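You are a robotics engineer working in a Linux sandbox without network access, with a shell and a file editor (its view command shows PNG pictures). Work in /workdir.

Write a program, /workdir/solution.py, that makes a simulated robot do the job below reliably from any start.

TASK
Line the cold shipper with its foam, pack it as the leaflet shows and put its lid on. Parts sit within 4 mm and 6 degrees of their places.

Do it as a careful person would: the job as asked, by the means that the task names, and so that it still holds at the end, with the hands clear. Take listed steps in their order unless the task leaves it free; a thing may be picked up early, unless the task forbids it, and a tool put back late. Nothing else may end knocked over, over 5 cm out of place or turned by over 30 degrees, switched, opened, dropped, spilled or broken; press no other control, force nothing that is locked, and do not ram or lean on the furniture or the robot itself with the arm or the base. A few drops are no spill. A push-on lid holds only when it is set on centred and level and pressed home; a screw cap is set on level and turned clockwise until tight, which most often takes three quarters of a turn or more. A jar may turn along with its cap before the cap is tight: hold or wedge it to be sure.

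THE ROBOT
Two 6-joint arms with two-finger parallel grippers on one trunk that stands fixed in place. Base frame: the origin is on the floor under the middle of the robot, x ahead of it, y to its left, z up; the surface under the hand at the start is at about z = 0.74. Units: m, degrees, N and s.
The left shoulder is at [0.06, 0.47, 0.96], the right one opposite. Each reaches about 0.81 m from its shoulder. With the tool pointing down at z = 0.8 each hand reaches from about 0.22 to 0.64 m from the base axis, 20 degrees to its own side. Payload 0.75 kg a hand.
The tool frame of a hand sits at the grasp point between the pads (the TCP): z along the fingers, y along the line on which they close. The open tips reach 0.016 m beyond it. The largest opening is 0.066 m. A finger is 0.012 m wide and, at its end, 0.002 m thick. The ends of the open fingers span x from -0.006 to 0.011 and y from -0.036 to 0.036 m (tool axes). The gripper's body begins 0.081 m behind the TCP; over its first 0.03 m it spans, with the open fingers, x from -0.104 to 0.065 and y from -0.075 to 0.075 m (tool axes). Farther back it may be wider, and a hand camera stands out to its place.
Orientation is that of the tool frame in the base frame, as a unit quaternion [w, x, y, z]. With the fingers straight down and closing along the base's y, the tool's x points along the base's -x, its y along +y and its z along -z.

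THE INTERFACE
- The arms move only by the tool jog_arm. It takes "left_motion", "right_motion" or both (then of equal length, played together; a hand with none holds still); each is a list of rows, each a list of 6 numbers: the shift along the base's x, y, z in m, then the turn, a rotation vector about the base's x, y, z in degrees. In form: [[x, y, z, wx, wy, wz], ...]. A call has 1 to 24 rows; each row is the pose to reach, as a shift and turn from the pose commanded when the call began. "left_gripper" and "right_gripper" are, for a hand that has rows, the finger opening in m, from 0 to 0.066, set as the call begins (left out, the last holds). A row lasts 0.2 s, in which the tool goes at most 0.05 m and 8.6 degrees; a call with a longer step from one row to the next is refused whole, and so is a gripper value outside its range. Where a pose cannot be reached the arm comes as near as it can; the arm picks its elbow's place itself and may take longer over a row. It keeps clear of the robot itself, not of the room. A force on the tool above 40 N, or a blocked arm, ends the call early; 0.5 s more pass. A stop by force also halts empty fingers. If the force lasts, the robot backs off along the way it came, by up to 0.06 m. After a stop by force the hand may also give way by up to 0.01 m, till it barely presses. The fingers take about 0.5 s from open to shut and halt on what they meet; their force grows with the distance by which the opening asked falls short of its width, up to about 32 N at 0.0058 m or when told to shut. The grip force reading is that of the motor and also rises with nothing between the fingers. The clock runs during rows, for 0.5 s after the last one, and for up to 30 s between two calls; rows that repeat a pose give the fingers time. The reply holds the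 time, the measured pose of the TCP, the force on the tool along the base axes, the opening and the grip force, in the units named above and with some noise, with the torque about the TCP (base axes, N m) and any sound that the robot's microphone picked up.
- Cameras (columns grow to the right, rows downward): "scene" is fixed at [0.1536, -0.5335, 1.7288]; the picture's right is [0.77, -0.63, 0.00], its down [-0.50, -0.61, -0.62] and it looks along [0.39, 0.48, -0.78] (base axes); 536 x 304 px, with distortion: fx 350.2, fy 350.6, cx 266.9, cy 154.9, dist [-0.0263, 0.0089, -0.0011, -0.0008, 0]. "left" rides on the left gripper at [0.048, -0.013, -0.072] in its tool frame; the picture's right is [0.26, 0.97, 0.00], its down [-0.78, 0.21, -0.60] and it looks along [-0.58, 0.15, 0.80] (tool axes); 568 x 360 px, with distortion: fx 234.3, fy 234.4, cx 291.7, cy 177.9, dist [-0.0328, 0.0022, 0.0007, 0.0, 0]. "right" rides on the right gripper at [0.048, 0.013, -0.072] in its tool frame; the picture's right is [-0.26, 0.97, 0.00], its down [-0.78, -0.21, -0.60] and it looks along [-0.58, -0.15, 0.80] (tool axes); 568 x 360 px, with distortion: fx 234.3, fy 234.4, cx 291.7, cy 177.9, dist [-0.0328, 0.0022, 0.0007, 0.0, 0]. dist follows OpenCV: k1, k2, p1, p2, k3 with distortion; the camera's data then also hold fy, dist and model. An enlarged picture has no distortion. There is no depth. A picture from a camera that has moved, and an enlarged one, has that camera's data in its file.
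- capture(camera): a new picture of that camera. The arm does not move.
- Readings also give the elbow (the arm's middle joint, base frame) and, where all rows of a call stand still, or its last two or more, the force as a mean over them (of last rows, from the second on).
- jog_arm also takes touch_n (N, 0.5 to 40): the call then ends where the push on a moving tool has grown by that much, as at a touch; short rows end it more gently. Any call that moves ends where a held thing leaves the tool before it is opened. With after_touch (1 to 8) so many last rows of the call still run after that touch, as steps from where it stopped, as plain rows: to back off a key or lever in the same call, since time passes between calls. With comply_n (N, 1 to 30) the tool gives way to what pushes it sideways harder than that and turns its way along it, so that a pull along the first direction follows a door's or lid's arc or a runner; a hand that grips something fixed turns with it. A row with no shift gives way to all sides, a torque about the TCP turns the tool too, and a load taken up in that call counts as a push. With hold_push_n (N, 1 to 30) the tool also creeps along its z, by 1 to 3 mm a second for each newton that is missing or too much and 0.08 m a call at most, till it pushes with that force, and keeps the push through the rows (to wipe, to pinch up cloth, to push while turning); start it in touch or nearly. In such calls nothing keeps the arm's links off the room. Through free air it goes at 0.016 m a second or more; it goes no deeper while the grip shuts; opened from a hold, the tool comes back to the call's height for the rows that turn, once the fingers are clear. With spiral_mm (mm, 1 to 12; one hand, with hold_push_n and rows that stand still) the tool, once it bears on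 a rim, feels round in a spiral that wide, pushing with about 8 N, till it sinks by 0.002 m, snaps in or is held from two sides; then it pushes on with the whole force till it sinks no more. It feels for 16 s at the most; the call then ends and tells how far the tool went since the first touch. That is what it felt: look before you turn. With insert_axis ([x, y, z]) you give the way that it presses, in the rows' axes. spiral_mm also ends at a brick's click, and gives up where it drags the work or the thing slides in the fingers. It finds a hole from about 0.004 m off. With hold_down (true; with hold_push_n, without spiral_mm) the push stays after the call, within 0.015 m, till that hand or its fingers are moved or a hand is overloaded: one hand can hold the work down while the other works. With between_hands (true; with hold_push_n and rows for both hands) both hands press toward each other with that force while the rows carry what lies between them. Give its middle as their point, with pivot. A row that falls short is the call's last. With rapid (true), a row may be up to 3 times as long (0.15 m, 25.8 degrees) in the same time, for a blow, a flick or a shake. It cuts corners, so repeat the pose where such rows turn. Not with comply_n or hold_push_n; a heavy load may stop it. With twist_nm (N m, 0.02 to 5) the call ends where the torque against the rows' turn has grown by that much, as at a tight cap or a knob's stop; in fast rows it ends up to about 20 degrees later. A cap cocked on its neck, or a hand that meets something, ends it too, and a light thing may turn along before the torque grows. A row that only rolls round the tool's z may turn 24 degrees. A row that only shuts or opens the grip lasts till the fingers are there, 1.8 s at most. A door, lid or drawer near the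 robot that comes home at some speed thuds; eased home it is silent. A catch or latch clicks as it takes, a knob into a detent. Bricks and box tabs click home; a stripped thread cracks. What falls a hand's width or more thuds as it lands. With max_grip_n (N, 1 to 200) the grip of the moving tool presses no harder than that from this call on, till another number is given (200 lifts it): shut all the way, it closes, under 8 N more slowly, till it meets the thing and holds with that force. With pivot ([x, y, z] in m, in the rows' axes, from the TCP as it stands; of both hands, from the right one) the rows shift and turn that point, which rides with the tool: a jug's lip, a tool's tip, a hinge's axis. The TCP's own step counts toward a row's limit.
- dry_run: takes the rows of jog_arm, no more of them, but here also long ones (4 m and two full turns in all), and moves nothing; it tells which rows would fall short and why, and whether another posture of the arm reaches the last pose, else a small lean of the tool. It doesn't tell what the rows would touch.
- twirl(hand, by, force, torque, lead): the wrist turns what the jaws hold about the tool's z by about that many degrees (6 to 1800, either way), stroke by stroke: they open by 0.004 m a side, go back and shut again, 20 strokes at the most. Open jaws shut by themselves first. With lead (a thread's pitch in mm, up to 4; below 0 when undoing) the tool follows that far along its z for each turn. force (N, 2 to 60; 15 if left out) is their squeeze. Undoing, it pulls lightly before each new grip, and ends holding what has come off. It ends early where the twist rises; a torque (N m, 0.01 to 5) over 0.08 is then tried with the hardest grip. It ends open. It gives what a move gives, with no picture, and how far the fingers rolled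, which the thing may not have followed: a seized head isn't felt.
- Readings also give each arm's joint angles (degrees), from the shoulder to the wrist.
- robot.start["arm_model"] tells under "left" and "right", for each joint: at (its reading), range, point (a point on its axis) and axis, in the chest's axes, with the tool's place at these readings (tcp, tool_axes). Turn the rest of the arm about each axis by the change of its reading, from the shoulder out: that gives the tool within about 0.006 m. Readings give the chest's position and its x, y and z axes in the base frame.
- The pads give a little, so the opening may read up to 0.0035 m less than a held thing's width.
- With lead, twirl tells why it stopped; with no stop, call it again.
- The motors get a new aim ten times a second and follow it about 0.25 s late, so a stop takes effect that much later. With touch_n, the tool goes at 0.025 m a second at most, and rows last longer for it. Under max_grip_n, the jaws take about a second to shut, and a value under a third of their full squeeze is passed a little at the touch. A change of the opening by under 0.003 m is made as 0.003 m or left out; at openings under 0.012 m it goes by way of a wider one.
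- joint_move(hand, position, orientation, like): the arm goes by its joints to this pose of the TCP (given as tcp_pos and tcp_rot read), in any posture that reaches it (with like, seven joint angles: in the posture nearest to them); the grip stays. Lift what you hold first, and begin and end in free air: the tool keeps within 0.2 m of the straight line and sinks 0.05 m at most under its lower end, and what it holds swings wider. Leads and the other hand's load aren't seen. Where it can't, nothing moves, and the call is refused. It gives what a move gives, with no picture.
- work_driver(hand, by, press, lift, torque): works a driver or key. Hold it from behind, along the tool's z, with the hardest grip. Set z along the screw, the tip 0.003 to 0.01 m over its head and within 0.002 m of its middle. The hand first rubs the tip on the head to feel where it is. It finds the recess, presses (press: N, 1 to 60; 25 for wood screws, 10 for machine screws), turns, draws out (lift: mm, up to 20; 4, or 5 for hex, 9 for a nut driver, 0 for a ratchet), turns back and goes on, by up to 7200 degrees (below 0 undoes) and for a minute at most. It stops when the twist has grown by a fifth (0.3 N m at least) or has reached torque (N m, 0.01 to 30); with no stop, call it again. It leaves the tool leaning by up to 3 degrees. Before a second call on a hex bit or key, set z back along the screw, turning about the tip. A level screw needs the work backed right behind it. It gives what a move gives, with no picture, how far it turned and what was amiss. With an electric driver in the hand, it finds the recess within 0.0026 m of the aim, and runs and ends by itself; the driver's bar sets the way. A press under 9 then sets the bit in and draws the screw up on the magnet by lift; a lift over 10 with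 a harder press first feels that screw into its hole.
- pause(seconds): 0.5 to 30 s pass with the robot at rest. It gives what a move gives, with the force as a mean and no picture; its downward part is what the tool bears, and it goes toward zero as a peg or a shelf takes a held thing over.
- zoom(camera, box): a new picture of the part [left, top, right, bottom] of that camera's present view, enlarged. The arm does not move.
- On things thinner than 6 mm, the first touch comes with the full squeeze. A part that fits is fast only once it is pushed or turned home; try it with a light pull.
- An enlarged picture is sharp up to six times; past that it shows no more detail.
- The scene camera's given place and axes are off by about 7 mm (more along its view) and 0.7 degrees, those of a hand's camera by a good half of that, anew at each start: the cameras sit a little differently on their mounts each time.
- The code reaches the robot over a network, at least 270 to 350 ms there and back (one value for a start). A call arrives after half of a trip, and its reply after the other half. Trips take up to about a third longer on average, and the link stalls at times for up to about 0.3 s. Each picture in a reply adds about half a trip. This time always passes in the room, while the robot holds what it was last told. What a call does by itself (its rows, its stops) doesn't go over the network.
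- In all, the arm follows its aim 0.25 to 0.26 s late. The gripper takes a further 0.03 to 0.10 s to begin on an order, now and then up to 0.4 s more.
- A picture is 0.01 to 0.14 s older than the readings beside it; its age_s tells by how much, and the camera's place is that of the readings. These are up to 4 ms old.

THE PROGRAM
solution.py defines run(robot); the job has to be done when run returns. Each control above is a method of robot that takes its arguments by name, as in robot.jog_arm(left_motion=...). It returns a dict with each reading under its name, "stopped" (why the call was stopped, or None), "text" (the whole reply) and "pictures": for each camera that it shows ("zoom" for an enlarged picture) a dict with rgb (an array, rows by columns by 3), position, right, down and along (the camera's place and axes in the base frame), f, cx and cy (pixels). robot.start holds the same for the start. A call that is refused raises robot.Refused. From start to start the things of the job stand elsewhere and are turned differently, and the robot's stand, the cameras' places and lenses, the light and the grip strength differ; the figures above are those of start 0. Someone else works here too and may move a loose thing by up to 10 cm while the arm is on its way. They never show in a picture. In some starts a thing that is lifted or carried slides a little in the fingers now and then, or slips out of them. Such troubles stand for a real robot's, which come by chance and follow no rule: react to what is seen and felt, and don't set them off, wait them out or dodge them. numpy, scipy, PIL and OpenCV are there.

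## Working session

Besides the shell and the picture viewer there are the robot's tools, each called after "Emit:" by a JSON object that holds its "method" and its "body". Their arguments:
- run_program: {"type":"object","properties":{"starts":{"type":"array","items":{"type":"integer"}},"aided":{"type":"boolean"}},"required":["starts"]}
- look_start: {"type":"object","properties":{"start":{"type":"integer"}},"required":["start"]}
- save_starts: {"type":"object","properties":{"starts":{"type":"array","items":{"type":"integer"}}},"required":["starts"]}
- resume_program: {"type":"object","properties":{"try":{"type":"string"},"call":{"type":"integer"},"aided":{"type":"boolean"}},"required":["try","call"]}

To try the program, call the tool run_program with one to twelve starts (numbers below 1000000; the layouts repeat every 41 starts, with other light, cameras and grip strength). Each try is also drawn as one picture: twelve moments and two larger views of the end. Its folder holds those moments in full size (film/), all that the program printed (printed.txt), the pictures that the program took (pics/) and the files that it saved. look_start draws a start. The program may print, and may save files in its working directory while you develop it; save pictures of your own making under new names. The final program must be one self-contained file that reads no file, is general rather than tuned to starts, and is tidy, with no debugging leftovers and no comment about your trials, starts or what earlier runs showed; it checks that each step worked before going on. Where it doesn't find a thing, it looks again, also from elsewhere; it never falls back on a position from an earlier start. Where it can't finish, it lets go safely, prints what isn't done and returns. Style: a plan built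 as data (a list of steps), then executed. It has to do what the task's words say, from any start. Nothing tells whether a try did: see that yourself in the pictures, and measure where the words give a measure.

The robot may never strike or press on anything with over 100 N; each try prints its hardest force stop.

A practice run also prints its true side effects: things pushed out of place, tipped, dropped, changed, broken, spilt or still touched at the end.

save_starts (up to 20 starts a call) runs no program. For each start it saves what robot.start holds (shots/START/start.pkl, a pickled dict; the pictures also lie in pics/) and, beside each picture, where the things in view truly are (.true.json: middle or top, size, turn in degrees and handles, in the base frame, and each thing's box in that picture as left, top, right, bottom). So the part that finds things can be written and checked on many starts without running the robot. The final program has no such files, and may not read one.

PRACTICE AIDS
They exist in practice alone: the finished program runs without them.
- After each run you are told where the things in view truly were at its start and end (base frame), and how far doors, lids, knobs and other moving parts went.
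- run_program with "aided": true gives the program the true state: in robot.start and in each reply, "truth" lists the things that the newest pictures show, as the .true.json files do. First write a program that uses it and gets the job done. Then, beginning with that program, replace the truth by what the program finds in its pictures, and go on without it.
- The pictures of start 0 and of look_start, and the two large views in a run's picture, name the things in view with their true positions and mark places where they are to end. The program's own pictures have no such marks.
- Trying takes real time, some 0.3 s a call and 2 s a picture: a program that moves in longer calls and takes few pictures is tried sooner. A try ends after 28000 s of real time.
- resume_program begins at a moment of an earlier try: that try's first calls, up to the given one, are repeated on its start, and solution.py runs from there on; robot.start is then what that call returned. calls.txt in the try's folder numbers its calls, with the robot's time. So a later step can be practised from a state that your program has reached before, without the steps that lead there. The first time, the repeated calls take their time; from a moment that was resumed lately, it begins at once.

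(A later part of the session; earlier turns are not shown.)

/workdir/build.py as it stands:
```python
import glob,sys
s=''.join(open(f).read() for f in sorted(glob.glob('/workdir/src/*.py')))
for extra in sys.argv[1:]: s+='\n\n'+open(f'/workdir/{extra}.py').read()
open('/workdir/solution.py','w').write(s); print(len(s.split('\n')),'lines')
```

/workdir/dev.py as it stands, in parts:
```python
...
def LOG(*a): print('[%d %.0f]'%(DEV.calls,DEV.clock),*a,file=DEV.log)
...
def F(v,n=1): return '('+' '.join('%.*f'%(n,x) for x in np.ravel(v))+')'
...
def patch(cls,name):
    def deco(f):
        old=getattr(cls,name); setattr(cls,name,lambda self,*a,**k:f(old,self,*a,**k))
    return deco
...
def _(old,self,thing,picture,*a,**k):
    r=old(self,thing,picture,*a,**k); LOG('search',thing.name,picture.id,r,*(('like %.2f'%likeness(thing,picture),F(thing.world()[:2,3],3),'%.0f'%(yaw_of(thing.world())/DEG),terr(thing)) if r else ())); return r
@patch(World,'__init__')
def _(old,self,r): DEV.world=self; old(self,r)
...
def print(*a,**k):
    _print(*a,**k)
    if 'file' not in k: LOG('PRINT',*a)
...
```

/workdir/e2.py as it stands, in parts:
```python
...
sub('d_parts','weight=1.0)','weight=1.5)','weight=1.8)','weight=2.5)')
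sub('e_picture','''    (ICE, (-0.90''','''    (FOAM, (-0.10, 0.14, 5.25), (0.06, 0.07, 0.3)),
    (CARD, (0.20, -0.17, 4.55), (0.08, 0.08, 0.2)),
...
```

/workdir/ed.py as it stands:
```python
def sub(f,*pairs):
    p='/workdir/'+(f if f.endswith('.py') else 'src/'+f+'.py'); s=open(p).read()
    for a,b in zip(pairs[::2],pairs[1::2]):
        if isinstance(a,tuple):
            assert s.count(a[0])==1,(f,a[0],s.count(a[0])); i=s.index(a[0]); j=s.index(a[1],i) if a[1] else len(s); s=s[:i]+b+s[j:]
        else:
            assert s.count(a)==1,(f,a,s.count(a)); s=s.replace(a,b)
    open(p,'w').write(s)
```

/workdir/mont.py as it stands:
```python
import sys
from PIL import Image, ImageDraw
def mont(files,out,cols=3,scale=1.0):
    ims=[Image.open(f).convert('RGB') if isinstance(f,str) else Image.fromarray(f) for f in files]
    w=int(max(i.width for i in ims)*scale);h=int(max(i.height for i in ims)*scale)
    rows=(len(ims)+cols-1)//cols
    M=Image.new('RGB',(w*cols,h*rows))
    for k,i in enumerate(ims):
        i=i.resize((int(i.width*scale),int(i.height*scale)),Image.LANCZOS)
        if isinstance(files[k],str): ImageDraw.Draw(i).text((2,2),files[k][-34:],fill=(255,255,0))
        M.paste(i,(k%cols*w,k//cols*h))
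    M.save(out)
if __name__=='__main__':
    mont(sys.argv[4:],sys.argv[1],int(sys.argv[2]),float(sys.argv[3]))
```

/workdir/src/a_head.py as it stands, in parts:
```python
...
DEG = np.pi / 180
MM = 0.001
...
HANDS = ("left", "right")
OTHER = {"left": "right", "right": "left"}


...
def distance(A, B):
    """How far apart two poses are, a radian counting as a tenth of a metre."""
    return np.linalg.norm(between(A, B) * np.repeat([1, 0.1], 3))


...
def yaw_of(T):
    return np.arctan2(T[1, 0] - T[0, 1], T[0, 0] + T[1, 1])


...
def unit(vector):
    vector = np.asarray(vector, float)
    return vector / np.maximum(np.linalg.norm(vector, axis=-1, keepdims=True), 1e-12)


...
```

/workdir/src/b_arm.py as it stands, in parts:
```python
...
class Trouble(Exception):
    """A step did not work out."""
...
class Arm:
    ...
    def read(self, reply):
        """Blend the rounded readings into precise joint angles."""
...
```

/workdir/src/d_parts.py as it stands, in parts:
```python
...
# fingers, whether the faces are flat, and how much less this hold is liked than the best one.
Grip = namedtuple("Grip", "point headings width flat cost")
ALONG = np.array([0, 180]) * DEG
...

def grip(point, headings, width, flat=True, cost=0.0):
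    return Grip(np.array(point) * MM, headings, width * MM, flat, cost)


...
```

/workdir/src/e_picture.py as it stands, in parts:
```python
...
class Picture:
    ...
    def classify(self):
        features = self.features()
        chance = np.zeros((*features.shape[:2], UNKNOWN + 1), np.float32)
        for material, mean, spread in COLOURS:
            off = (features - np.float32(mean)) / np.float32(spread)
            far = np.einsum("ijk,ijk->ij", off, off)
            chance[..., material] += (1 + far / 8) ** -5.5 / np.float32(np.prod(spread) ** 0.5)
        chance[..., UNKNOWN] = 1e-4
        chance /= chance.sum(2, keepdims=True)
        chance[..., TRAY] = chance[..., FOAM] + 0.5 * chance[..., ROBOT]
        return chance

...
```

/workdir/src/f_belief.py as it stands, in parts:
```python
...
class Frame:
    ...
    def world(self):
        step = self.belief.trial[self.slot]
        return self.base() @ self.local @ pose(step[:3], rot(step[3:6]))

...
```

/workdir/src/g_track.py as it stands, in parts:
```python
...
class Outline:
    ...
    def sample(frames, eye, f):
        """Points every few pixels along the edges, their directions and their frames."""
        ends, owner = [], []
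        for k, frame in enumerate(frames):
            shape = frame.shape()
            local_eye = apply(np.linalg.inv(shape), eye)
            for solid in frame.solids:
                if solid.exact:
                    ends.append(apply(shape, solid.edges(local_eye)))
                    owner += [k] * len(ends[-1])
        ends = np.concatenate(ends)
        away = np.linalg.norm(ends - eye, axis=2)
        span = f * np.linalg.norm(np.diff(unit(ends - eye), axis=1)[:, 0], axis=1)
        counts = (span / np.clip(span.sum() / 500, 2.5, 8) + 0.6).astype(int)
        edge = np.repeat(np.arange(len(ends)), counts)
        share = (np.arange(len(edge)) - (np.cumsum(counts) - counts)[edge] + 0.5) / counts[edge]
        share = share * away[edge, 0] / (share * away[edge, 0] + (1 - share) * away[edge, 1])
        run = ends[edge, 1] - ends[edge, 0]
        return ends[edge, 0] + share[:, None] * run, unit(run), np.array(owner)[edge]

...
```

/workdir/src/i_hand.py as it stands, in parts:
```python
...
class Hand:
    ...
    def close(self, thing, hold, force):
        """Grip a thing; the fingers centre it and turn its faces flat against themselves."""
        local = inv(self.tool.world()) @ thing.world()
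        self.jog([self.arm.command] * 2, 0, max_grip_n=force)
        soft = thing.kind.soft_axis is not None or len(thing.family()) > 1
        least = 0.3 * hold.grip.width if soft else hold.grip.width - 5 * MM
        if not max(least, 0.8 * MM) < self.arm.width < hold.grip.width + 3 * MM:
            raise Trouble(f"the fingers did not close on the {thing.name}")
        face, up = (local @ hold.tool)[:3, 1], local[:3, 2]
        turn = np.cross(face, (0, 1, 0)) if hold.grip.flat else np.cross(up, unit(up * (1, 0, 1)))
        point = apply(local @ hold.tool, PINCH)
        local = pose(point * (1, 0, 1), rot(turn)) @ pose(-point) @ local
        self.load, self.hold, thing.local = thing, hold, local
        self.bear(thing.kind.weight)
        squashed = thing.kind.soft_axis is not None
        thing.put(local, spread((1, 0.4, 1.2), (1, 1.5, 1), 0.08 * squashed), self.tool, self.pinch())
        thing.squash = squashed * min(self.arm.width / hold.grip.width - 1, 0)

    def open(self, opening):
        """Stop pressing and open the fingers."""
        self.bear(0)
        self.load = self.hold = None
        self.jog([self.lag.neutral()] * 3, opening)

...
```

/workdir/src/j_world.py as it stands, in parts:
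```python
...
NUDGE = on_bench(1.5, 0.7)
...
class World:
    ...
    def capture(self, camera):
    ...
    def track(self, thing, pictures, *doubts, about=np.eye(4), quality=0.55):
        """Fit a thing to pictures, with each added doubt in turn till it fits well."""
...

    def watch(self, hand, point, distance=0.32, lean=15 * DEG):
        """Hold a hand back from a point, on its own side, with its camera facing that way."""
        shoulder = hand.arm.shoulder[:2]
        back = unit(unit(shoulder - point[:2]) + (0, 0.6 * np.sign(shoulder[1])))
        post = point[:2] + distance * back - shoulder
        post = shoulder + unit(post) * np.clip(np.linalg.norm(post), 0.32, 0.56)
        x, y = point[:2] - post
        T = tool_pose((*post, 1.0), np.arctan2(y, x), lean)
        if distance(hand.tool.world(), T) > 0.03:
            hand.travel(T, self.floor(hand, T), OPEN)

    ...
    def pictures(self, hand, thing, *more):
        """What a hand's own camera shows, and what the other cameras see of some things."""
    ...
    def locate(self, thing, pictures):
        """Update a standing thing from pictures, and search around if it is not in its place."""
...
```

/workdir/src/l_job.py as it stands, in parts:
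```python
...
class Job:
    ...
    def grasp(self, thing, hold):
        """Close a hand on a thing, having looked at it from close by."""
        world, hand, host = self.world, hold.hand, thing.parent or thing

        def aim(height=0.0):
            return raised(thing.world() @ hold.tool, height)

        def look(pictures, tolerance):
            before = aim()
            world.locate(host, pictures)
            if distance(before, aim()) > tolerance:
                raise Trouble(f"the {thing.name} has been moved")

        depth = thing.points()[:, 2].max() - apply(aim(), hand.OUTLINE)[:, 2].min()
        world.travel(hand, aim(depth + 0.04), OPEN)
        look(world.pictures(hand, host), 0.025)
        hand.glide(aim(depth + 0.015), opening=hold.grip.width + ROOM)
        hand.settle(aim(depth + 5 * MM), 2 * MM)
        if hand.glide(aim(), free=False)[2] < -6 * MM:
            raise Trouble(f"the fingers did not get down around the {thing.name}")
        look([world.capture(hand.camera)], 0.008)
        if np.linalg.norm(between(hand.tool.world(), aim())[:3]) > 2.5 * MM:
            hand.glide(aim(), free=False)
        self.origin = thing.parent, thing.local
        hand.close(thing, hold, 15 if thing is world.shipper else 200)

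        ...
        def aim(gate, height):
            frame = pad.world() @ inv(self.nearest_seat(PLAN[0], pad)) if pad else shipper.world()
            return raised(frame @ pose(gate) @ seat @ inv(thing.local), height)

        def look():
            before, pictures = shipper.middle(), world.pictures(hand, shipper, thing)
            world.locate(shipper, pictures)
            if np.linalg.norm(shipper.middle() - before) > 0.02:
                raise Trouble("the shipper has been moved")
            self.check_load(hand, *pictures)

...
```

```bash
cd /workdir && grep -v glide runs/015_start15/log.txt | sed -n '/GRASP/,$p' | cut -c1-170 | sed 's/  */ /g' | head -24; grep "search cold" runs/015_start15/log.txt | head -2; cat >> build.py <<'E'
import ast,builtins,symtable
src=''.join(open(f).read() for f in sorted(glob.glob('/workdir/src/*.py')))
top=symtable.symtable(src,'s','exec'); G={x.get_name() for x in top.get_symbols() if x.is_assigned() or x.is_imported() or x.is_namespace()}
def walk(t):
    for c in t.get_children():
        for x in c.get_symbols():
            n=x.get_name()
            if c.get_type()=='function' and x.is_local() and n in G: print('shadow',n,'in',c.get_name(),c.get_lineno())
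            if x.is_global() and n not in G and not hasattr(builtins,n): print('undefined',n,'in',c.get_name())
        walk(c)
walk(top)
import re
for n in sorted(set(re.findall(r'def (\w+)',src))|G):
    if len(re.findall(r'\b'+n+r'\b',src))<2 and n!='run': print('unused',n)
print('long lines',[i+1 for i,l in enumerate(src.split('\n')) if len(l)>100])
E
python3 build.py dev
```

```text
[19 42] GRASP cold shipper right (0.524 -0.118 0.808) head 12 lean 20 w3
[22 49] fit cold shipper ['r14', 's15'] q0.88 w0.85 s41 z2.3 d(-0.7 -0.4 -0.0 0.0 0.0 0.2) err(-3.1 -4.3 -0.0) yaw -0.1 tilt 0.0/0
[26 55] fit finger ['r16'] q0.66 w0.30 s31 z2.2 BAD d(0.1 -0.2 -0.0 -0.0 -0.0 0.0) 
[26 55] fit cold shipper ['r16'] q0.76 w0.36 s16 z1.2 d(0.1 0.6 -0.0 -0.0 -0.0 0.2) err(-3.2 -3.7 -0.0) yaw 0.2 tilt 0.0/0
[26 55] fit cold shipper ['r16'] q0.83 w0.83 s18 z2.7 d(28.7 1.0 -0.0 -0.0 -0.0 0.3) err(24.8 2.6 -0.0) yaw 0.3 tilt 0.0/0
[26 55] PRINT the cold shipper has been moved
[30 64] GRASP cold shipper right (0.552 -0.112 0.808) head 12 lean 20 w3
[33 67] fit cold shipper ['r17', 's18'] q0.52 w0.09 s23 z1.2 BAD d(2.3 -0.6 0.0 -0.0 -0.0 -0.3) err(27.0 2.2 -0.0) yaw -0.0 tilt 0.0/0
[33 67] fit cold shipper ['r17', 's18'] q0.89 w0.85 s40 z2.4 d(-28.8 -0.6 0.0 -0.0 0.0 -0.4) err(-3.4 -4.5 0.0) yaw -0.1 tilt 0.0/0
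[33 67] PRINT the cold shipper has been moved
[37 74] GRASP cold shipper right (0.523 -0.119 0.808) head 12 lean 20 w3
[40 78] fit cold shipper ['r19', 's20'] q0.87 w0.81 s39 z1.0 d(-0.3 0.2 0.0 -0.0 0.0 -0.0) err(-3.8 -4.5 0.0) yaw -0.1 tilt 0.0/0
[44 85] fit finger ['r21'] q0.67 w0.32 s33 z2.4 BAD d(0.1 -0.2 0.0 -0.0 -0.0 0.0) 
[44 85] fit cold shipper ['r21'] q0.75 w0.36 s16 z0.6 d(0.6 0.3 0.0 0.0 0.0 0.2) err(-3.2 -4.1 0.0) yaw 0.1 tilt 0.0/0
[44 85] fit cold shipper ['r21'] q0.83 w0.83 s18 z2.3 d(24.5 0.5 0.0 -0.0 -0.0 0.3) err(20.1 1.1 0.0) yaw 0.2 tilt 0.0/0
[44 85] PRINT the cold shipper has been moved
[48 93] GRASP cold shipper right (0.547 -0.113 0.808) head 12 lean 20 w3
[51 96] fit cold shipper ['r22', 's23'] q0.55 w0.13 s25 z1.9 BAD d(-3.7 -0.2 0.0 -0.0 -0.0 -0.4) err(16.5 -0.1 0.0) yaw -0.1 tilt 0.0/0
[51 96] fit cold shipper ['r22', 's23'] q0.89 w0.86 s39 z2.2 d(-25.0 -0.6 0.0 -0.0 0.0 -0.4) err(-4.3 -4.9 0.0) yaw -0.1 tilt 0.0/0
[51 96] PRINT the cold shipper has been moved
[55 103] PRINT Traceback (most recent call last): File "solution.py", line 1884, in run File "solution.py", line 1778, in run File "solution.py", line 1774, in work
[55 103] PRINT calls 55 pics 24 clock 103 real 85 cpu 19
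[8 17] search cold shipper 3 (array([[ 0.97740276, -0.21138555, -0.00001019,  0.5190196 ],
1888 lines
shadow side in terms 199
shadow at in block 237
shadow length in block 237
shadow at in drum 246
shadow flat in grip 326
shadow length in panel 340
shadow side in genexpr 374
shadow side in finger 386
shadow spread in classify 428
shadow length in cast 658
shadow run in sample 742
shadow side in evidence 762
shadow side in hand_points 1001
shadow side in __init__ 1016
shadow side in take_in 1027
shadow side in genexpr 1280
shadow side in make_room 1320
shadow distance in watch 1326
shadow side in views 1337
shadow grip in holds_of 1410
shadow length in strain 1428
shadow length in margins 1511
unused OTHER
unused attach
long lines [933, 934, 1177, 1216, 1371, 1449, 1456, 1719]
```

```bash
cd /workdir && d=runs/015_start15/v; python3 mont.py m.png 2 1.2 $d/014.jpg $d/016.jpg
```

```text
(no output)
```

View /workdir/m.png

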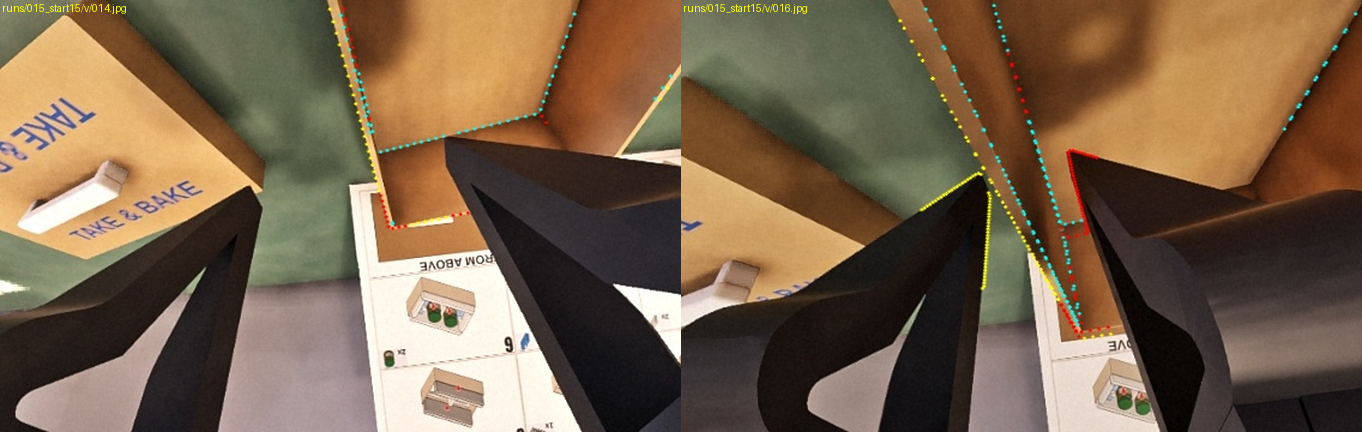

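```bash
cd /workdir && cat > e3.py <<'E'
from ed import sub
sub('build.py',"if x.is_assigned() or x.is_imported() or x.is_namespace()}","if x.is_assigned() and x.get_name()[0].isupper() or x.is_imported() or x.is_namespace()}")
sub('j_world','point, distance=0.32,','point, standoff=0.32,','+ distance * back','+ standoff * back')
sub('a_head','OTHER = {"left": "right", "right": "left"}\n','')
sub('e_picture','for material, mean, spread in','for material, mean, width in','np.float32(spread)','np.float32(width)','np.prod(spread)','np.prod(width)')
sub('g_track','run = ends[edge, 1]','way = ends[edge, 1]','* run, unit(run)','* way, unit(way)')
sub('d_parts','"point headings width flat cost"','"point headings width plane cost"','width, flat=True','width, plane=True','width * MM, flat, cost','width * MM, plane, cost')
sub('i_hand','hold.grip.flat','hold.grip.plane')
sub('l_job',('        def look(pictures, tolerance):','        depth = '),'''        def look(tolerance):
            before = aim()
            world.locate(host, world.pictures(hand, host))
            if distance(before, aim()) > tolerance:
                raise Trouble(f"the {thing.name} has been moved")

''','look(world.pictures(hand, host), 0.025)','look(0.025)',
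'        look([world.capture(hand.camera)], 0.008)\n','''        if not world.track(host, [world.capture(hand.camera)], NUDGE, quality=0.65):
            look(0.008)
''')
sub('dev.py',("LOG('search'","@patch(World,'__init__')"),"""LOG('search',thing.name,picture.id,*((F(r[0][:2,3],3),'%.0f'%(yaw_of(r[0])/DEG)) if r else ('none',))); return r
""")
E
python3 e3.py && python3 build.py dev
```

```text
1888 lines
shadow grip in holds_of 1409
unused attach
long lines [932, 933, 1176, 1215, 1370, 1448, 1455, 1719]
```

Emit:
{"method": "run_program", "body": {"starts": [1,5,8,10,15], "aided": true}}

```text
start 1: the program ran to its end; ended at 915 s after 529 calls; force stops 0; side effects: ship lid is still touched; picture: runs/016_start1/film.png
truly, at the start (base frame, m): cold shipper middle [0.416, 0.098, 0.781], turned 56.0 degrees; foam floor pad middle [0.354, 0.376, 0.784], turned -95.0 degrees; long foam panel middle [0.59, 0.38, 0.788], turned -90.0 degrees; short foam panel middle [0.48, 0.444, 0.788], turned -90.0 degrees; ice brick middle [0.492, -0.088, 0.784], turned -119.0 degrees; frozen pesto jar middle [0.611, -0.024, 0.781], turned -63.0 degrees; long foam panel middle [0.535, 0.38, 0.788], turned -90.0 degrees; short foam panel middle [0.48, 0.316, 0.788], turned -90.0 degrees; ice brick middle [0.384, -0.104, 0.784], turned -90.0 degrees; frozen pesto jar middle [0.296, -0.229, 0.781], turned 20.0 degrees; shipper lid middle [0.618, -0.291, 0.768], turned 27.0 degrees
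truly, at the end (base frame, m): cold shipper middle [0.314, 0.063, 0.781], turned 86.0 degrees; foam floor pad middle [0.314, 0.062, 0.788], turned -94.0 degrees; long foam panel middle [0.374, 0.058, 0.804], turned -94.0 degrees; short foam panel middle [0.305, -0.042, 0.804], turned -4.0 degrees; ice brick middle [0.309, -0.017, 0.8], turned -94.0 degrees; frozen pesto jar middle [0.311, 0.027, 0.797], turned -43.0 degrees; long foam panel middle [0.255, 0.066, 0.804], turned -94.0 degrees; short foam panel middle [0.323, 0.167, 0.804], turned -4.0 degrees; ice brick middle [0.321, 0.141, 0.8], turned -95.0 degrees; frozen pesto jar middle [0.316, 0.099, 0.797], turned -30.0 degrees; shipper lid middle [0.291, -0.198, 1.025], turned 15.0 degrees; frozen sausage stromboli middle [0.475, -0.458, 0.756], turned -87.0 degrees
truly, parts that move: brown pizza box lid flap turns from 90 (shut) to 0 (open) degrees: 0 at the start, 0 to 0 on the way, 0 at the end; brown pizza box left lid wing turns from 90 (shut) to 0 (open) degrees: 0 at the start, 0 to 0 on the way, 0 at the end; brown pizza box lid turns from 90 (shut) to 0 (open) degrees: -0 at the start, -0 to -0 on the way, -0 at the end; brown pizza box left back ear turns from 90 (shut) to 0 (open) degrees: 0 at the start, 0 to 0 on the way, 0 at the end; brown pizza box back wall turns from 90 (shut) to 0 (open) degrees: -0 at the start, -0 to -0 on the way, -0 at the end; brown pizza box right lid wing turns from 90 (shut) to 0 (open) degrees: 0 at the start, 0 to 0 on the way, 0 at the end; brown pizza box left side turns from 90 (shut) to 0 (open) degrees: 0 at the start, 0 to 0 on the way, 0 at the end; brown pizza box right back ear turns from 90 (shut) to 0 (open) degrees: 0 at the start, 0 to 0 on the way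, 0 at the end
the cold shipper is not where it was
the cold shipper is not where it was
the cold shipper is not where it was
the cold shipper is not where it was
Traceback (most recent call last):   File "solution.py", line 1884, in run   File "solution.py", line 1778, in run   File "solution.py", line 1774, in work <run_path>.Trouble: gave up 
calls 529 pics 224 clock 915 real 821 cpu 75

start 5: the program ran to its end; ended at 622 s after 382 calls; force stops 0; side effects: none; picture: runs/016_start5/film.png
truly, at the start (base frame, m): cold shipper middle [0.538, 0.046, 0.781], turned 1.0 degrees; foam floor pad middle [0.445, 0.405, 0.784], turned -86.0 degrees; long foam panel middle [0.69, 0.38, 0.788], turned -90.0 degrees; short foam panel middle [0.58, 0.444, 0.788], turned -90.0 degrees; ice brick middle [0.432, -0.109, 0.784], turned -87.0 degrees; frozen pesto jar middle [0.494, -0.257, 0.781], turned -96.0 degrees; long foam panel middle [0.635, 0.38, 0.788], turned -90.0 degrees; short foam panel middle [0.58, 0.316, 0.788], turned -90.0 degrees; ice brick middle [0.462, -0.171, 0.784], turned -75.0 degrees; frozen pesto jar middle [0.405, -0.309, 0.781], turned 90.0 degrees; shipper lid middle [0.631, -0.243, 0.768], turned -93.0 degrees
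truly, at the end (base frame, m): cold shipper middle [0.415, 0.116, 0.781], turned -88.0 degrees; foam floor pad middle [0.416, 0.117, 0.788], turned -88.0 degrees; long foam panel middle [0.356, 0.115, 0.804], turned -88.0 degrees; short foam panel middle [0.411, 0.222, 0.804], turned 2.0 degrees; ice brick middle [0.419, 0.038, 0.8], turned -88.0 degrees; frozen pesto jar middle [0.461, -0.247, 0.781], turned -106.0 degrees; long foam panel middle [0.475, 0.119, 0.804], turned -88.0 degrees; short foam panel middle [0.419, 0.011, 0.804], turned 2.0 degrees; ice brick middle [0.414, 0.196, 0.8], turned 92.0 degrees; frozen pesto jar middle [0.405, -0.309, 0.781], turned 90.0 degrees; shipper lid middle [0.631, -0.243, 0.768], turned -93.0 degrees; frozen sausage stromboli middle [0.575, -0.458, 0.756], turned -87.0 degrees; brown pizza box lid flap middle [0.53, -0.542, 0.741], turned to 0.0 degrees (shut 90.0, open 0.0); cold shipper leaflet middle [0.836, -0.028, 0.873], turned -90.0 degrees
truly, parts that move: brown pizza box lid flap turns from 90 (shut) to 0 (open) degrees: 0 at the start, 0 to 0 on the way, 0 at the end; brown pizza box left lid wing turns from 90 (shut) to 0 (open) degrees: 0 at the start, 0 to 0 on the way, 0 at the end; brown pizza box left back ear turns from 90 (shut) to 0 (open) degrees: 0 at the start, 0 to 0 on the way, 0 at the end; brown pizza box left side turns from 90 (shut) to 0 (open) degrees: 0 at the start, 0 to 0 on the way, 0 at the end; brown pizza box lid turns from 90 (shut) to 0 (open) degrees: -0 at the start, -0 to -0 on the way, -0 at the end; brown pizza box back wall turns from 90 (shut) to 0 (open) degrees: -0 at the start, -0 to -0 on the way, -0 at the end
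the right hand was stopped: stopped in row 6 (right hand): the held thing left the tool; the commanded pose is now the measured one
the shipper is out of reach
the shipper is out of reach
the shipper is out of reach
Traceback (most recent call last):   File "solution.py", line 1884, in run   File "solution.py", line 1778, in run   File "solution.py", line 1774, in work <run_path>.Trouble: gave up 
calls 382 pics 158 clock 622 real 547 cpu 53

start 8: the program ran to its end; ended at 655 s after 421 calls; force stops 0; side effects: none; picture: runs/016_start8/film.png
truly, at the start (base frame, m): cold shipper middle [0.417, 0.014, 0.781], turned -109.0 degrees; foam floor pad middle [0.35, 0.293, 0.784], turned 98.0 degrees; long foam panel middle [0.59, 0.28, 0.788], turned -90.0 degrees; short foam panel middle [0.48, 0.344, 0.788], turned -90.0 degrees; ice brick middle [0.34, -0.202, 0.784], turned -74.0 degrees; frozen pesto jar middle [0.373, -0.384, 0.781], turned 122.0 degrees; long foam panel middle [0.535, 0.28, 0.788], turned -90.0 degrees; short foam panel middle [0.48, 0.216, 0.788], turned -90.0 degrees; ice brick middle [0.469, -0.169, 0.784], turned -68.0 degrees; frozen pesto jar middle [0.322, -0.485, 0.781], turned -25.0 degrees; shipper lid middle [0.617, -0.327, 0.768], turned -175.0 degrees
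truly, at the end (base frame, m): cold shipper middle [0.344, -0.001, 0.781], turned -108.0 degrees; foam floor pad middle [0.344, 0.0, 0.788], turned 72.0 degrees; long foam panel middle [0.286, 0.018, 0.804], turned -108.0 degrees; short foam panel middle [0.376, 0.1, 0.804], turned -18.0 degrees; ice brick middle [0.319, -0.075, 0.8], turned -108.0 degrees; frozen pesto jar middle [0.332, -0.034, 0.797], turned -160.0 degrees; long foam panel middle [0.4, -0.018, 0.804], turned -108.0 degrees; short foam panel middle [0.311, -0.101, 0.804], turned -18.0 degrees; ice brick middle [0.367, 0.076, 0.8], turned -108.0 degrees; frozen pesto jar middle [0.355, 0.034, 0.797], turned -7.0 degrees; shipper lid middle [0.345, 0.0, 0.852], turned -108.0 degrees; cold shipper leaflet middle [0.78, 0.078, 0.873], turned -78.0 degrees
truly, parts that move: brown pizza box left lid wing turns from 90 (shut) to 0 (open) degrees: 0 at the start, 0 to 0 on the way, 0 at the end; brown pizza box left back ear turns from 90 (shut) to 0 (open) degrees: 0 at the start, 0 to 0 on the way, 0 at the end; brown pizza box lid turns from 90 (shut) to 0 (open) degrees: -0 at the start, -0 to -0 on the way, -0 at the end; brown pizza box lid flap turns from 90 (shut) to 0 (open) degrees: 0 at the start, 0 to 0 on the way, 0 at the end; brown pizza box right lid wing turns from 90 (shut) to 0 (open) degrees: 0 at the start, 0 to 0 on the way, 0 at the end
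calls 421 pics 194 clock 654 real 620 cpu 75

start 10: the program ran to its end; ended at 928 s after 607 calls; force stops 0; side effects: ship lid is still touched; picture: runs/016_start10/film.png
truly, at the start (base frame, m): cold shipper middle [0.409, 0.047, 0.781], turned -62.0 degrees; foam floor pad middle [0.372, 0.346, 0.784], turned -89.0 degrees; long foam panel middle [0.59, 0.33, 0.788], turned -90.0 degrees; short foam panel middle [0.48, 0.394, 0.788], turned -90.0 degrees; ice brick middle [0.304, -0.14, 0.784], turned -74.0 degrees; frozen pesto jar middle [0.336, -0.28, 0.781], turned -148.0 degrees; long foam panel middle [0.535, 0.33, 0.788], turned -90.0 degrees; short foam panel middle [0.48, 0.266, 0.788], turned -90.0 degrees; ice brick middle [0.328, -0.203, 0.784], turned -95.0 degrees; frozen pesto jar middle [0.356, -0.408, 0.781], turned 38.0 degrees; shipper lid middle [0.561, -0.304, 0.768], turned -117.0 degrees
truly, at the end (base frame, m): cold shipper middle [0.319, 0.044, 0.781], turned -92.0 degrees; foam floor pad middle [0.319, 0.045, 0.788], turned -92.0 degrees; long foam panel middle [0.259, 0.045, 0.804], turned -92.0 degrees; short foam panel middle [0.322, 0.15, 0.804], turned -2.0 degrees; ice brick middle [0.316, -0.035, 0.8], turned -92.0 degrees; frozen pesto jar middle [0.318, 0.009, 0.797], turned -67.0 degrees; long foam panel middle [0.378, 0.042, 0.804], turned -92.0 degrees; short foam panel middle [0.314, -0.062, 0.804], turned -2.0 degrees; ice brick middle [0.32, 0.125, 0.8], turned -92.0 degrees; frozen pesto jar middle [0.32, 0.08, 0.797], turned 29.0 degrees; shipper lid middle [0.295, -0.203, 1.025], turned -164.0 degrees
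truly, parts that move: brown pizza box lid flap turns from 90 (shut) to 0 (open) degrees: 0 at the start, 0 to 0 on the way, 0 at the end; brown pizza box left lid wing turns from 90 (shut) to 0 (open) degrees: 0 at the start, 0 to 0 on the way, 0 at the end; brown pizza box lid turns from 90 (shut) to 0 (open) degrees: -0 at the start, -0 to -0 on the way, -0 at the end; brown pizza box left back ear turns from 90 (shut) to 0 (open) degrees: 0 at the start, 0 to 0 on the way, 0 at the end; brown pizza box back wall turns from 90 (shut) to 0 (open) degrees: -0 at the start, -0 to -0 on the way, -0 at the end; brown pizza box right lid wing turns from 90 (shut) to 0 (open) degrees: 0 at the start, 0 to 0 on the way, 0 at the end; brown pizza box left side turns from 90 (shut) to 0 (open) degrees: 0 at the start, 0 to 0 on the way, 0 at the end; brown pizza box right back ear turns from 90 (shut) to 0 (open) degrees: 0 at the start, 0 to 0 on the way, 0 at the end
the foam floor pad has been moved
the cold shipper is not where it was
the cold shipper is not where it was
the cold shipper is not where it was
the cold shipper is not where it was
Traceback (most recent call last):   File "solution.py", line 1884, in run   File "solution.py", line 1778, in run   File "solution.py", line 1774, in work <run_path>.Trouble: gave up 
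calls 607 pics 301 clock 928 real 906 cpu 115

start 15: the program ran to its end; ended at 775 s after 502 calls; force stops 1, the hardest at 47 N; side effects: ship ice is still touched; picture: runs/016_start15/film.png
truly, at the start (base frame, m): cold shipper middle [0.513, -0.045, 0.781], turned 12.0 degrees; foam floor pad middle [0.361, 0.342, 0.784], turned -104.0 degrees; long foam panel middle [0.59, 0.33, 0.788], turned -90.0 degrees; short foam panel middle [0.48, 0.394, 0.788], turned -90.0 degrees; ice brick middle [0.31, -0.108, 0.784], turned -93.0 degrees; frozen pesto jar middle [0.314, -0.341, 0.781], turned 55.0 degrees; long foam panel middle [0.535, 0.33, 0.788], turned -90.0 degrees; short foam panel middle [0.48, 0.266, 0.788], turned -90.0 degrees; ice brick middle [0.318, -0.199, 0.784], turned -84.0 degrees; frozen pesto jar middle [0.415, -0.309, 0.781], turned -26.0 degrees; shipper lid middle [0.617, -0.328, 0.768], turned 111.0 degrees
truly, at the end (base frame, m): cold shipper middle [0.378, 0.218, 0.781], turned 86.0 degrees; foam floor pad middle [0.379, 0.217, 0.788], turned -95.0 degrees; long foam panel middle [0.439, 0.214, 0.804], turned -94.0 degrees; short foam panel middle [0.374, 0.153, 0.775], turned -4.0 degrees; ice brick middle [0.387, 0.297, 0.8], turned 86.0 degrees; long foam panel middle [0.32, 0.223, 0.804], turned -95.0 degrees; short foam panel middle [0.387, 0.322, 0.804], turned -4.0 degrees; ice brick middle [0.372, 0.142, 0.903], turned -95.0 degrees; frozen pesto jar middle [0.415, -0.309, 0.781], turned -26.0 degrees; shipper lid middle [0.617, -0.328, 0.768], turned 111.0 degrees; cold shipper leaflet middle [0.77, 0.096, 0.873], turned -89.0 degrees
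truly, parts that move: brown pizza box lid flap turns from 90 (shut) to 0 (open) degrees: 0 at the start, 0 to 0 on the way, 0 at the end; brown pizza box left lid wing turns from 90 (shut) to 0 (open) degrees: 0 at the start, 0 to 0 on the way, 0 at the end; brown pizza box lid turns from 90 (shut) to 0 (open) degrees: -0 at the start, -0 to -0 on the way, -0 at the end; brown pizza box left back ear turns from 90 (shut) to 0 (open) degrees: 0 at the start, 0 to 0 on the way, 0 at the end; brown pizza box back wall turns from 90 (shut) to 0 (open) degrees: -0 at the start, -0 to -0 on the way, -0 at the end
the shipper has been moved
the shipper has been moved
the left hand was stopped: stopped in row 2 (left hand): the force on the tool passed its limit at 47 N (the readings are from after the stop); the commanded pose is now the measured one
the ice brick caught on an edge
the ice brick caught on an edge
the ice brick caught on an edge
Traceback (most recent call last):   File "solution.py", line 1884, in run   File "solution.py", line 1778, in run   File "solution.py", line 1774, in work <run_path>.Trouble: gave up 
calls 502 pics 231 clock 775 real 909 cpu 91
```

```bash
cd /workdir && cat > lg.sh <<'E'
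#!/bin/bash
# lg.sh RUN START FROM TO [grep -v pattern]
awk -F'[][ ]' -v a=$3 -v b=$4 '$2>=a && $2<=b' /workdir/runs/$1_start$2/log.txt | grep -v -E "${5:-ZZZZ}" | sed -E 's/  +/ /g; s/cold shipper/box/; s/ foam panel//; s/-0\.0([ )])/0\1/g; s/([ (])0\.0([ )])/\10\2/g; s/^\[([0-9]+) [0-9]+\]/\1/'"; s/'//g" | cut -c1-160
E
chmod +x lg.sh; grep -n -E "GRASP|PRINT|PLACED" runs/016_start15/log.txt | cut -d: -f2- | cut -c1-140 | head -24; grep -B7 "left the tool" runs/016_start5/log.txt | head -8 | cut -c1-260
```

```text
[19 42] GRASP cold shipper right (0.524 -0.117 0.808) head 12 lean 20 w3
[37 78] GRASP foam floor pad left (0.359 0.341 0.812) head -15 lean 20 w12
[67 130] PLACED foam floor pad est(-0.5 -0.9 48.1) yaw -0.1 tilt 0.2 true(-0.7 -1.2 48.0) yaw 0 tilt 0
[67 130] GRASP long foam panel left (0.535 0.325 0.830) head -90 lean 0 w18
[100 181] PLACED long foam panel est(0.7 59.9 64.0) yaw -0.2 tilt 0.1 true(-0.4 59.5 64.0) yaw 0 tilt 0
[100 181] GRASP long foam panel left (0.590 0.326 0.830) head -90 lean 10 w18
[139 238] PLACED long foam panel est(0.2 -60.4 63.7) yaw -0.0 tilt 0.2 true(0.4 -59.5 64.0) yaw 0 tilt 0
[139 238] GRASP short foam panel left (0.479 0.261 0.830) head -91 lean 0 w18
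[174 290] PLACED short foam panel est(104.3 -0.1 63.9) yaw 0.4 tilt 0.6 true(104.4 0.5 64.0) yaw 0 tilt 0
[174 290] GRASP short foam panel left (0.481 0.391 0.830) head -90 lean 10 w18
[212 349] PLACED short foam panel est(-106.1 0.4 63.7) yaw 0.1 tilt 0.6 true(-105.7 0.1 64.0) yaw 0 tilt 0
[212 349] GRASP ice brick left (0.307 -0.109 0.833) head -108 lean 20 w17
[232 386] PRINT the shipper has been moved
[246 401] PRINT the shipper has been moved
[294 468] PRINT the left hand was stopped: stopped in row 2 (left hand): the force on the tool passed its limit at 47 N (the readings are fr
[334 517] PLACED ice brick est(77.8 -1.0 62.0) yaw -0.1 tilt 0.4 true(80.5 -2.0 60.0) yaw 0 tilt 0
[334 517] GRASP ice brick right (0.316 -0.201 0.804) head 5 lean 0 w22
[356 561] GRASP ice brick left (0.305 -0.036 0.833) head -60 lean 10 w17
[409 643] PRINT the ice brick caught on an edge
[455 707] PRINT the ice brick caught on an edge
[499 768] PRINT the ice brick caught on an edge
[502 775] PRINT Traceback (most recent call last):   File "solution.py", line 1884, in run   File "solution.py", line 1778, in run   File "s
[502 775] PRINT calls 502 pics 231 clock 775 real 909 cpu 91
[361 588]   fit pesto jar ['r155', 'l156'] q0.94 w0.88 s83 z2.9  d(0.5 0.6 -0.0 0.0 0.0 0.2)  err(-3.1 -2.5 -0.1) yaw 0.0 tilt 0.0/0
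[362 591]  glide r (493 -260 853) by (0 0 -26) miss (-0.5 0.1 -1.3 0.2 0.0 0.2) F (1 0 2) w65.9
[363 592]  glide r (493 -260 843) by (-0 0 -11) miss (0.4 0.3 0.7 0.2 0.1 0.2) F (2 1 3) w65.9
[364 594]  glide r (493 -260 816) by (0 0 -26) miss (0.9 0.7 -0.2 0.3 0.0 -0.2) F (1 1 3) w65.9
[365 594]   fit pesto jar ['r157'] q0.98 w0.97 s42 z2.8  d(0.3 -0.2 0.0 0.0 0.0 0.3)  err(-2.8 -2.7 -0.0) yaw 0.0 tilt 0.0/0
[367 598]  glide r (492 -260 839) by (0 0 25) miss (0.8 -0.7 -0.7 -0.1 0.3 -0.0) F (0 -1 -6) w53.1
[368 602]  glide l (265 225 1000) by (-119 180 2) miss (0.7 -1.0 1.3 -0.2 -0.2 -0.2) F (3 -5 2) w65.8
[369 605] TEXT jog_arm ['heard: thud', 'stopped in row 6 (right hand): the held thing left the tool; the commanded pose is now the measured one']
```

```bash
cd /workdir && ./lg.sh 016 15 220 248 "glide r" | head -40; ./lg.sh 016 15 290 295 | tail -n 7
```

```text
220 glide l (308 -109 833) by (-1 -0 -20) miss (-0.9 -1.2 0.1 -0.2 0.1 -0.1) F (-2 6 1) w42.8
221 fit ice brick [l95] q0.95 w0.91 s37 z2.5 d(0.1 0.5 0 0 0.0 -0.2) err(-2.0 -1.7 0.5) yaw -0.2 tilt 0.0/0
223 glide l (308 -109 859) by (0 0 25) miss (-1.1 1.1 -1.5 0.2 0.2 0) F (3 -3 -5) w15.8
225 TEXT jog_arm [left hand out of reach, approached as far as the arm can: row 5 (row 5: the arm would meet the other arm; short by 0.013 m and 1.0 degrees)]
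225 glide l (309 -110 971) by (0 0 111) miss (-0.7 0.3 36.4 -1.3 -0.4 0.2) F (1 -4 -5) w15.8
227 glide l (368 143 969) by (58 253 35) miss (1.4 3.3 32.8 2.5 0.3 0.2) F (2 -1 -4) w15.8
230 fit box [l96, s97, r98] q0.12 w0.14 s26 z10.5 BAD d(-3.0 -1.0 0.2 0 0 6.7) err(-19.6 -100.4 0.1) yaw -1.8 tilt 0.2/0
230 fit box [l96, s97, r98] q0.35 w0.10 s31 z4.0 BAD d(24.0 1.3 0.2 0 0 7.9) err(-13.7 -74.0 0.1) yaw -0.6 tilt 0.2/0
232 fit box [s100] q0.67 w0.57 s23 z2.4 d(-8.7 -8.4 0 0.0 0 -7.1) err(-1.8 -1.0 0) yaw -0.6 tilt 0.0/0
232 fit box [s100] q0.66 w0.56 s22 z3.1 d(-10.6 -0.2 0 0.0 0 22.9) err(-1.8 -1.0 0) yaw -0.6 tilt 0.0/0
232 search box 99 (0.362 0.168) 80
232 fit box [s100] q0.68 w0.58 s23 z2.4 d(0 0.1 0 0.0 0 0.1) err(-2.0 -1.0 0) yaw -0.5 tilt 0.0/0
232 fit box [l96, s97, r98, s100] q0.69 w0.61 s91 z5.1 d(-1.3 -0.9 0.1 0 0.0 0.2) err(-1.3 -2.4 0.1) yaw -0.3 tilt 0.0/0
232 fit box [l96, s97, r98, s100] q0.69 w0.61 s91 z5.1 d(-1.3 -0.9 0.1 0 0.0 0.2) err(-1.3 -2.4 0.1) yaw -0.3 tilt 0.0/0
232 PRINT the shipper has been moved
233 glide l (366 141 965) by (0 0 29) miss (-0.3 0.9 33.4 1.8 0.3 0.2) F (-0 -0 -6) w15.8
237 glide l (366 140 970) by (0 0 39) miss (0.6 0.1 33.8 1.7 0.4 0.2) F (-1 -1 -6) w15.8
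238 glide l (376 240 969) by (10 100 33) miss (0.1 3.1 33.8 1.8 0.7 0.3) F (6 -7 -3) w15.8
241 fit box [l101, s102, r103] q0.34 w0.19 s39 z6.3 BAD d(-0.9 5.0 -0.1 0 0 -1.0) err(-10.4 -58.5 0) yaw -0.4 tilt 0.0/0
241 fit box [l101, s102, r103] q0.70 w0.67 s68 z7.4 d(55.7 4.2 -0.1 0 0 -0.9) err(-0.4 -2.7 0) yaw -0.3 tilt 0.0/0
243 fit box [s105] q0.62 w0.48 s25 z1.4 d(5.5 -7.7 0 0 0 -1.0) err(-0.6 -3.5 0) yaw -0.3 tilt 0.0/0
243 fit box [s105] q0.62 w0.50 s25 z3.2 d(-2.1 -12.5 0 0 0 29.0) err(-0.7 -3.6 0) yaw -0.3 tilt 0.0/0
244 fit box [s106] q0.47 w0.42 s20 z1.1 BAD d(4.1 6.1 0 0.0 0 -1.0) err(36.8 -56.8 0) yaw 89.7 tilt 0.0/0
244 fit box [s106] q0.47 w0.40 s20 z3.3 BAD d(14.2 -14.1 0 0.0 0 -31.1) err(36.4 -56.8 0) yaw 89.6 tilt 0.0/0
245 fit box [s107] q0.40 w0.23 s16 z1.6 BAD d(40.4 1.2 0 0 0 -1.0) err(-3.7 -22.1 0) yaw -0.3 tilt 0.0/0
245 fit box [s107] q0.28 w0.15 s11 z3.6 BAD d(-52.2 -22.5 0 0.0 0 29.0) err(32.0 -77.9 0) yaw 89.7 tilt 0.0/0
245 fit box [s107] q0.47 w0.37 s17 z2.2 BAD d(59.8 1.5 0 0 0 -0.9) err(36.6 -56.8 0) yaw 89.7 tilt 0.0/0
246 fit box [s108] q0.74 w0.65 s26 z3.4 d(-6.9 36.2 0 0 0 29.1) err(-0.6 -3.7 0) yaw -0.3 tilt 0.0/0
246 fit box [s108] q0.63 w0.49 s25 z2.2 d(-3.1 45.7 0 0 0 -1.0) err(-0.2 -3.4 0) yaw -0.3 tilt 0.0/0
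246 search box 104 (0.367 0.221) 80
246 fit box [s108] q0.73 w0.64 s26 z1.0 d(0.3 0 0 0 0 0.1) err(-0.5 -3.4 0) yaw -0.1 tilt 0.0/0
246 fit box [l101, s102, r103, s108] q0.73 w0.62 s93 z5.6 d(0.7 0.2 -0.1 0 0 -0.1) err(-0.6 -2.6 -0.1) yaw -0.3 tilt 0.0/0
246 fit box [l101, s102, r103, s108] q0.73 w0.62 s93 z5.6 d(0.7 0.2 -0.1 0 0 -0.1) err(-0.6 -2.6 -0.1) yaw -0.3 tilt 0.0/0
246 PRINT the shipper has been moved
247 glide l (376 237 965) by (0 0 27) miss (1.1 1.1 32.6 1.8 0.5 0.3) F (-0 0 -8) w15.8
292 fit box [l131, s132, r133, r141] q0.63 w0.52 s84 z5.8 d(-0.1 -1.0 -0.1 0 0.0 -0.1) err(-0.2 -2.8 -0.4) yaw -0.3 tilt 0.0/0
292 fit ice brick [l131, s132, r133] q0.70 w0.64 s46 z8.1 d(1.9 5.4 -0.4 4.2 -1.4 0.1) err(-1.0 -4.2 3.3) yaw -0.9 tilt 5.7/6
292 fit ice brick [l131, s132, r133] q0.78 w0.63 s46 z5.2 d(2.3 5.3 -0.8 4.7 -1.9 0.4) err(-0.9 -3.9 2.8) yaw -0.6 tilt 6.0/6
292 REL est(72.8 -9.3 66.8) yaw -0.6 tilt 5.6 true(74.9 -10.1 63.0) yaw 0 tilt 6
293 TEXT jog_arm [stopped in row 2 (left hand): the force on the tool passed its limit at 47 N (the readings are from after the stop); the commanded pose is now
294 PRINT the left hand was stopped: stopped in row 2 (left hand): the force on the tool passed its limit at 47 N (the readings are from after the stop); the co
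295 glide l (390 291 966) by (0 0 107) miss (-0.3 0.8 -3.0 0.3 0.5 -0.4) F (-1 0 -7) w15.8
```

View /workdir/runs/016_start15/film.png

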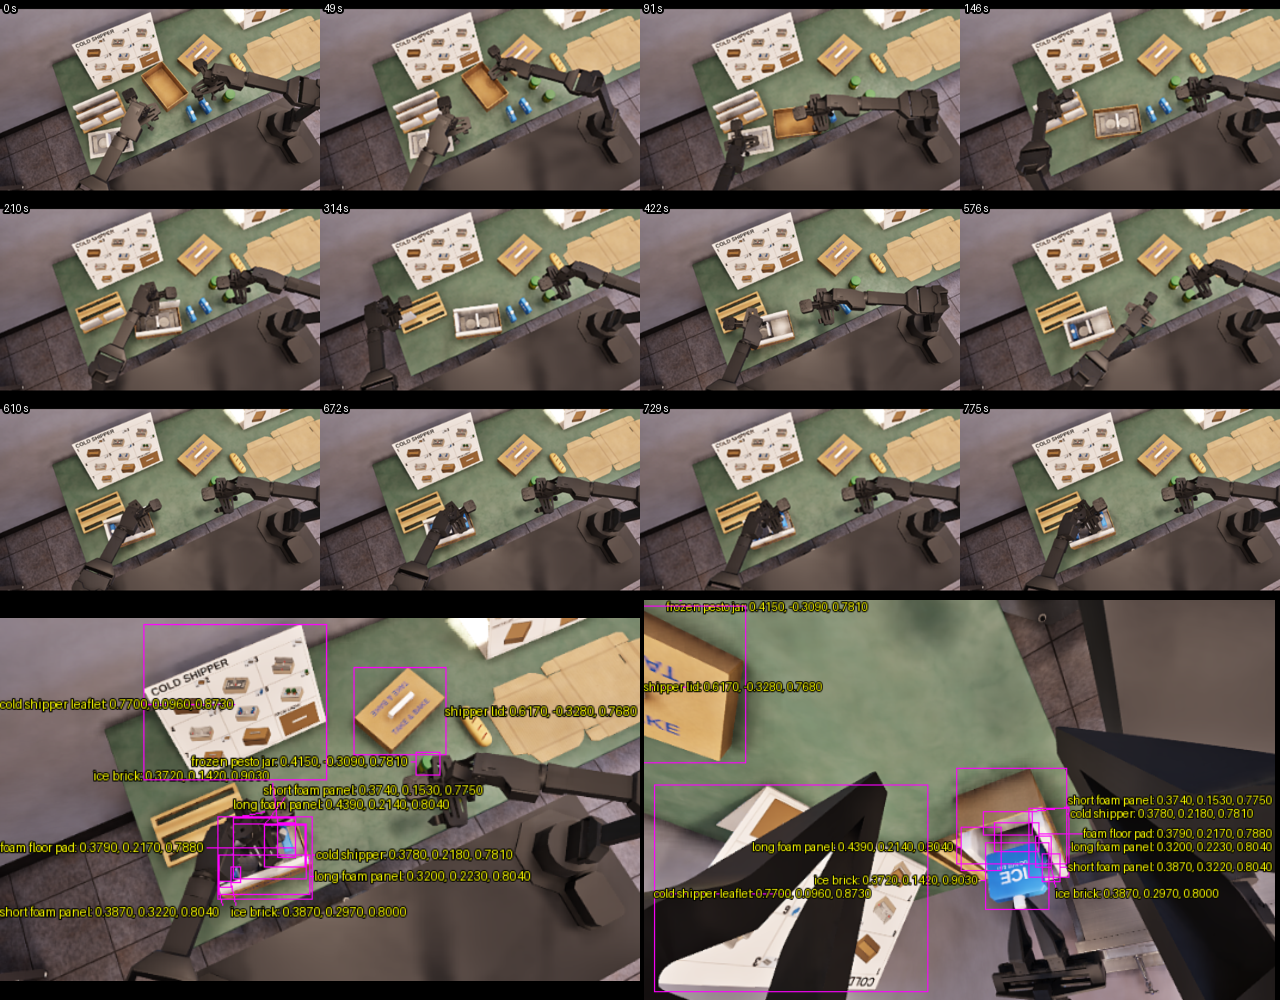

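```bash
cd /workdir && for s in 1 10; do n=$(grep -m1 "not where" runs/016_start$s/log.txt | sed -E 's/^\[([0-9]+).*/\1/'); ./lg.sh 016 $s $((n-14)) $n "glide" | tail -n 12 | cut -c1-130; echo; done
```

```text
416 fit shipper lid [r173, s174] q0.96 w0.91 s80 z3.6 d(-2.0 0.8 0 0.0 0 0.1) err(1.5 -1.5 0) yaw 0.6 tilt 0.0/0
420 fit shipper lid [r175] q0.98 w0.97 s48 z0.8 d(-0.2 0 0 0.0 0 0.1) err(1.4 -1.6 0) yaw 0.7 tilt 0.0/0
427 fit box [r176, l177] q0.51 w0.23 s14 z1.1 BAD d(0.5 0.4 -0.1 0 0.0 0.2) err(-0.2 -3.5 -0.8) yaw 0.4 tilt 0.2/0
427 fit box [r176, l177] q0.51 w0.23 s14 z0.9 BAD d(0.8 0.6 -0.1 0 0.0 0.3) err(-0.4 -3.2 -0.8) yaw 0.5 tilt 0.2/0
428 search box 178 none
429 search box 179 none
430 search box 180 none
430 fit box [r176, l177] q0.51 w0.23 s14 z1.1 BAD d(0.5 0.4 -0.1 0 0.0 0.3) err(-0.2 -3.5 -0.8) yaw 0.4 tilt 0.2/0
430 PRINT the box is not where it was

508 fit shipper lid [r261, s262, l263] q0.92 w0.87 s118 z4.3 d(-0.3 0.2 0.1 0 0 0) err(2.1 0.3 0.2) yaw 0.5 tilt 0.0/0
512 fit shipper lid [r264] q0.85 w0.80 s41 z1.4 d(0.3 -0.6 0 0.0 0 0.1) err(2.8 0.2 0.2) yaw 0.6 tilt 0.0/0
519 fit box [r265, l266] q0.53 w0.49 s17 z1.7 BAD d(0 -0.6 -0.1 0 0 0.2) err(-0.8 1.0 -0.3) yaw 0.6 tilt 0.1/0
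519 fit box [r265, l266] q0.53 w0.49 s17 z1.6 BAD d(0.1 -1.0 -0.1 0 0 0.2) err(-1.2 1.0 -0.3) yaw 0.6 tilt 0.1/0
520 search box 267 none
521 search box 268 none
522 search box 269 none
522 fit box [r265, l266] q0.52 w0.47 s17 z1.7 BAD d(0 -0.6 -0.1 0 0 0.2) err(-0.9 1.1 -0.3) yaw 0.6 tilt 0.1/0
522 PRINT the box is not where it was
```

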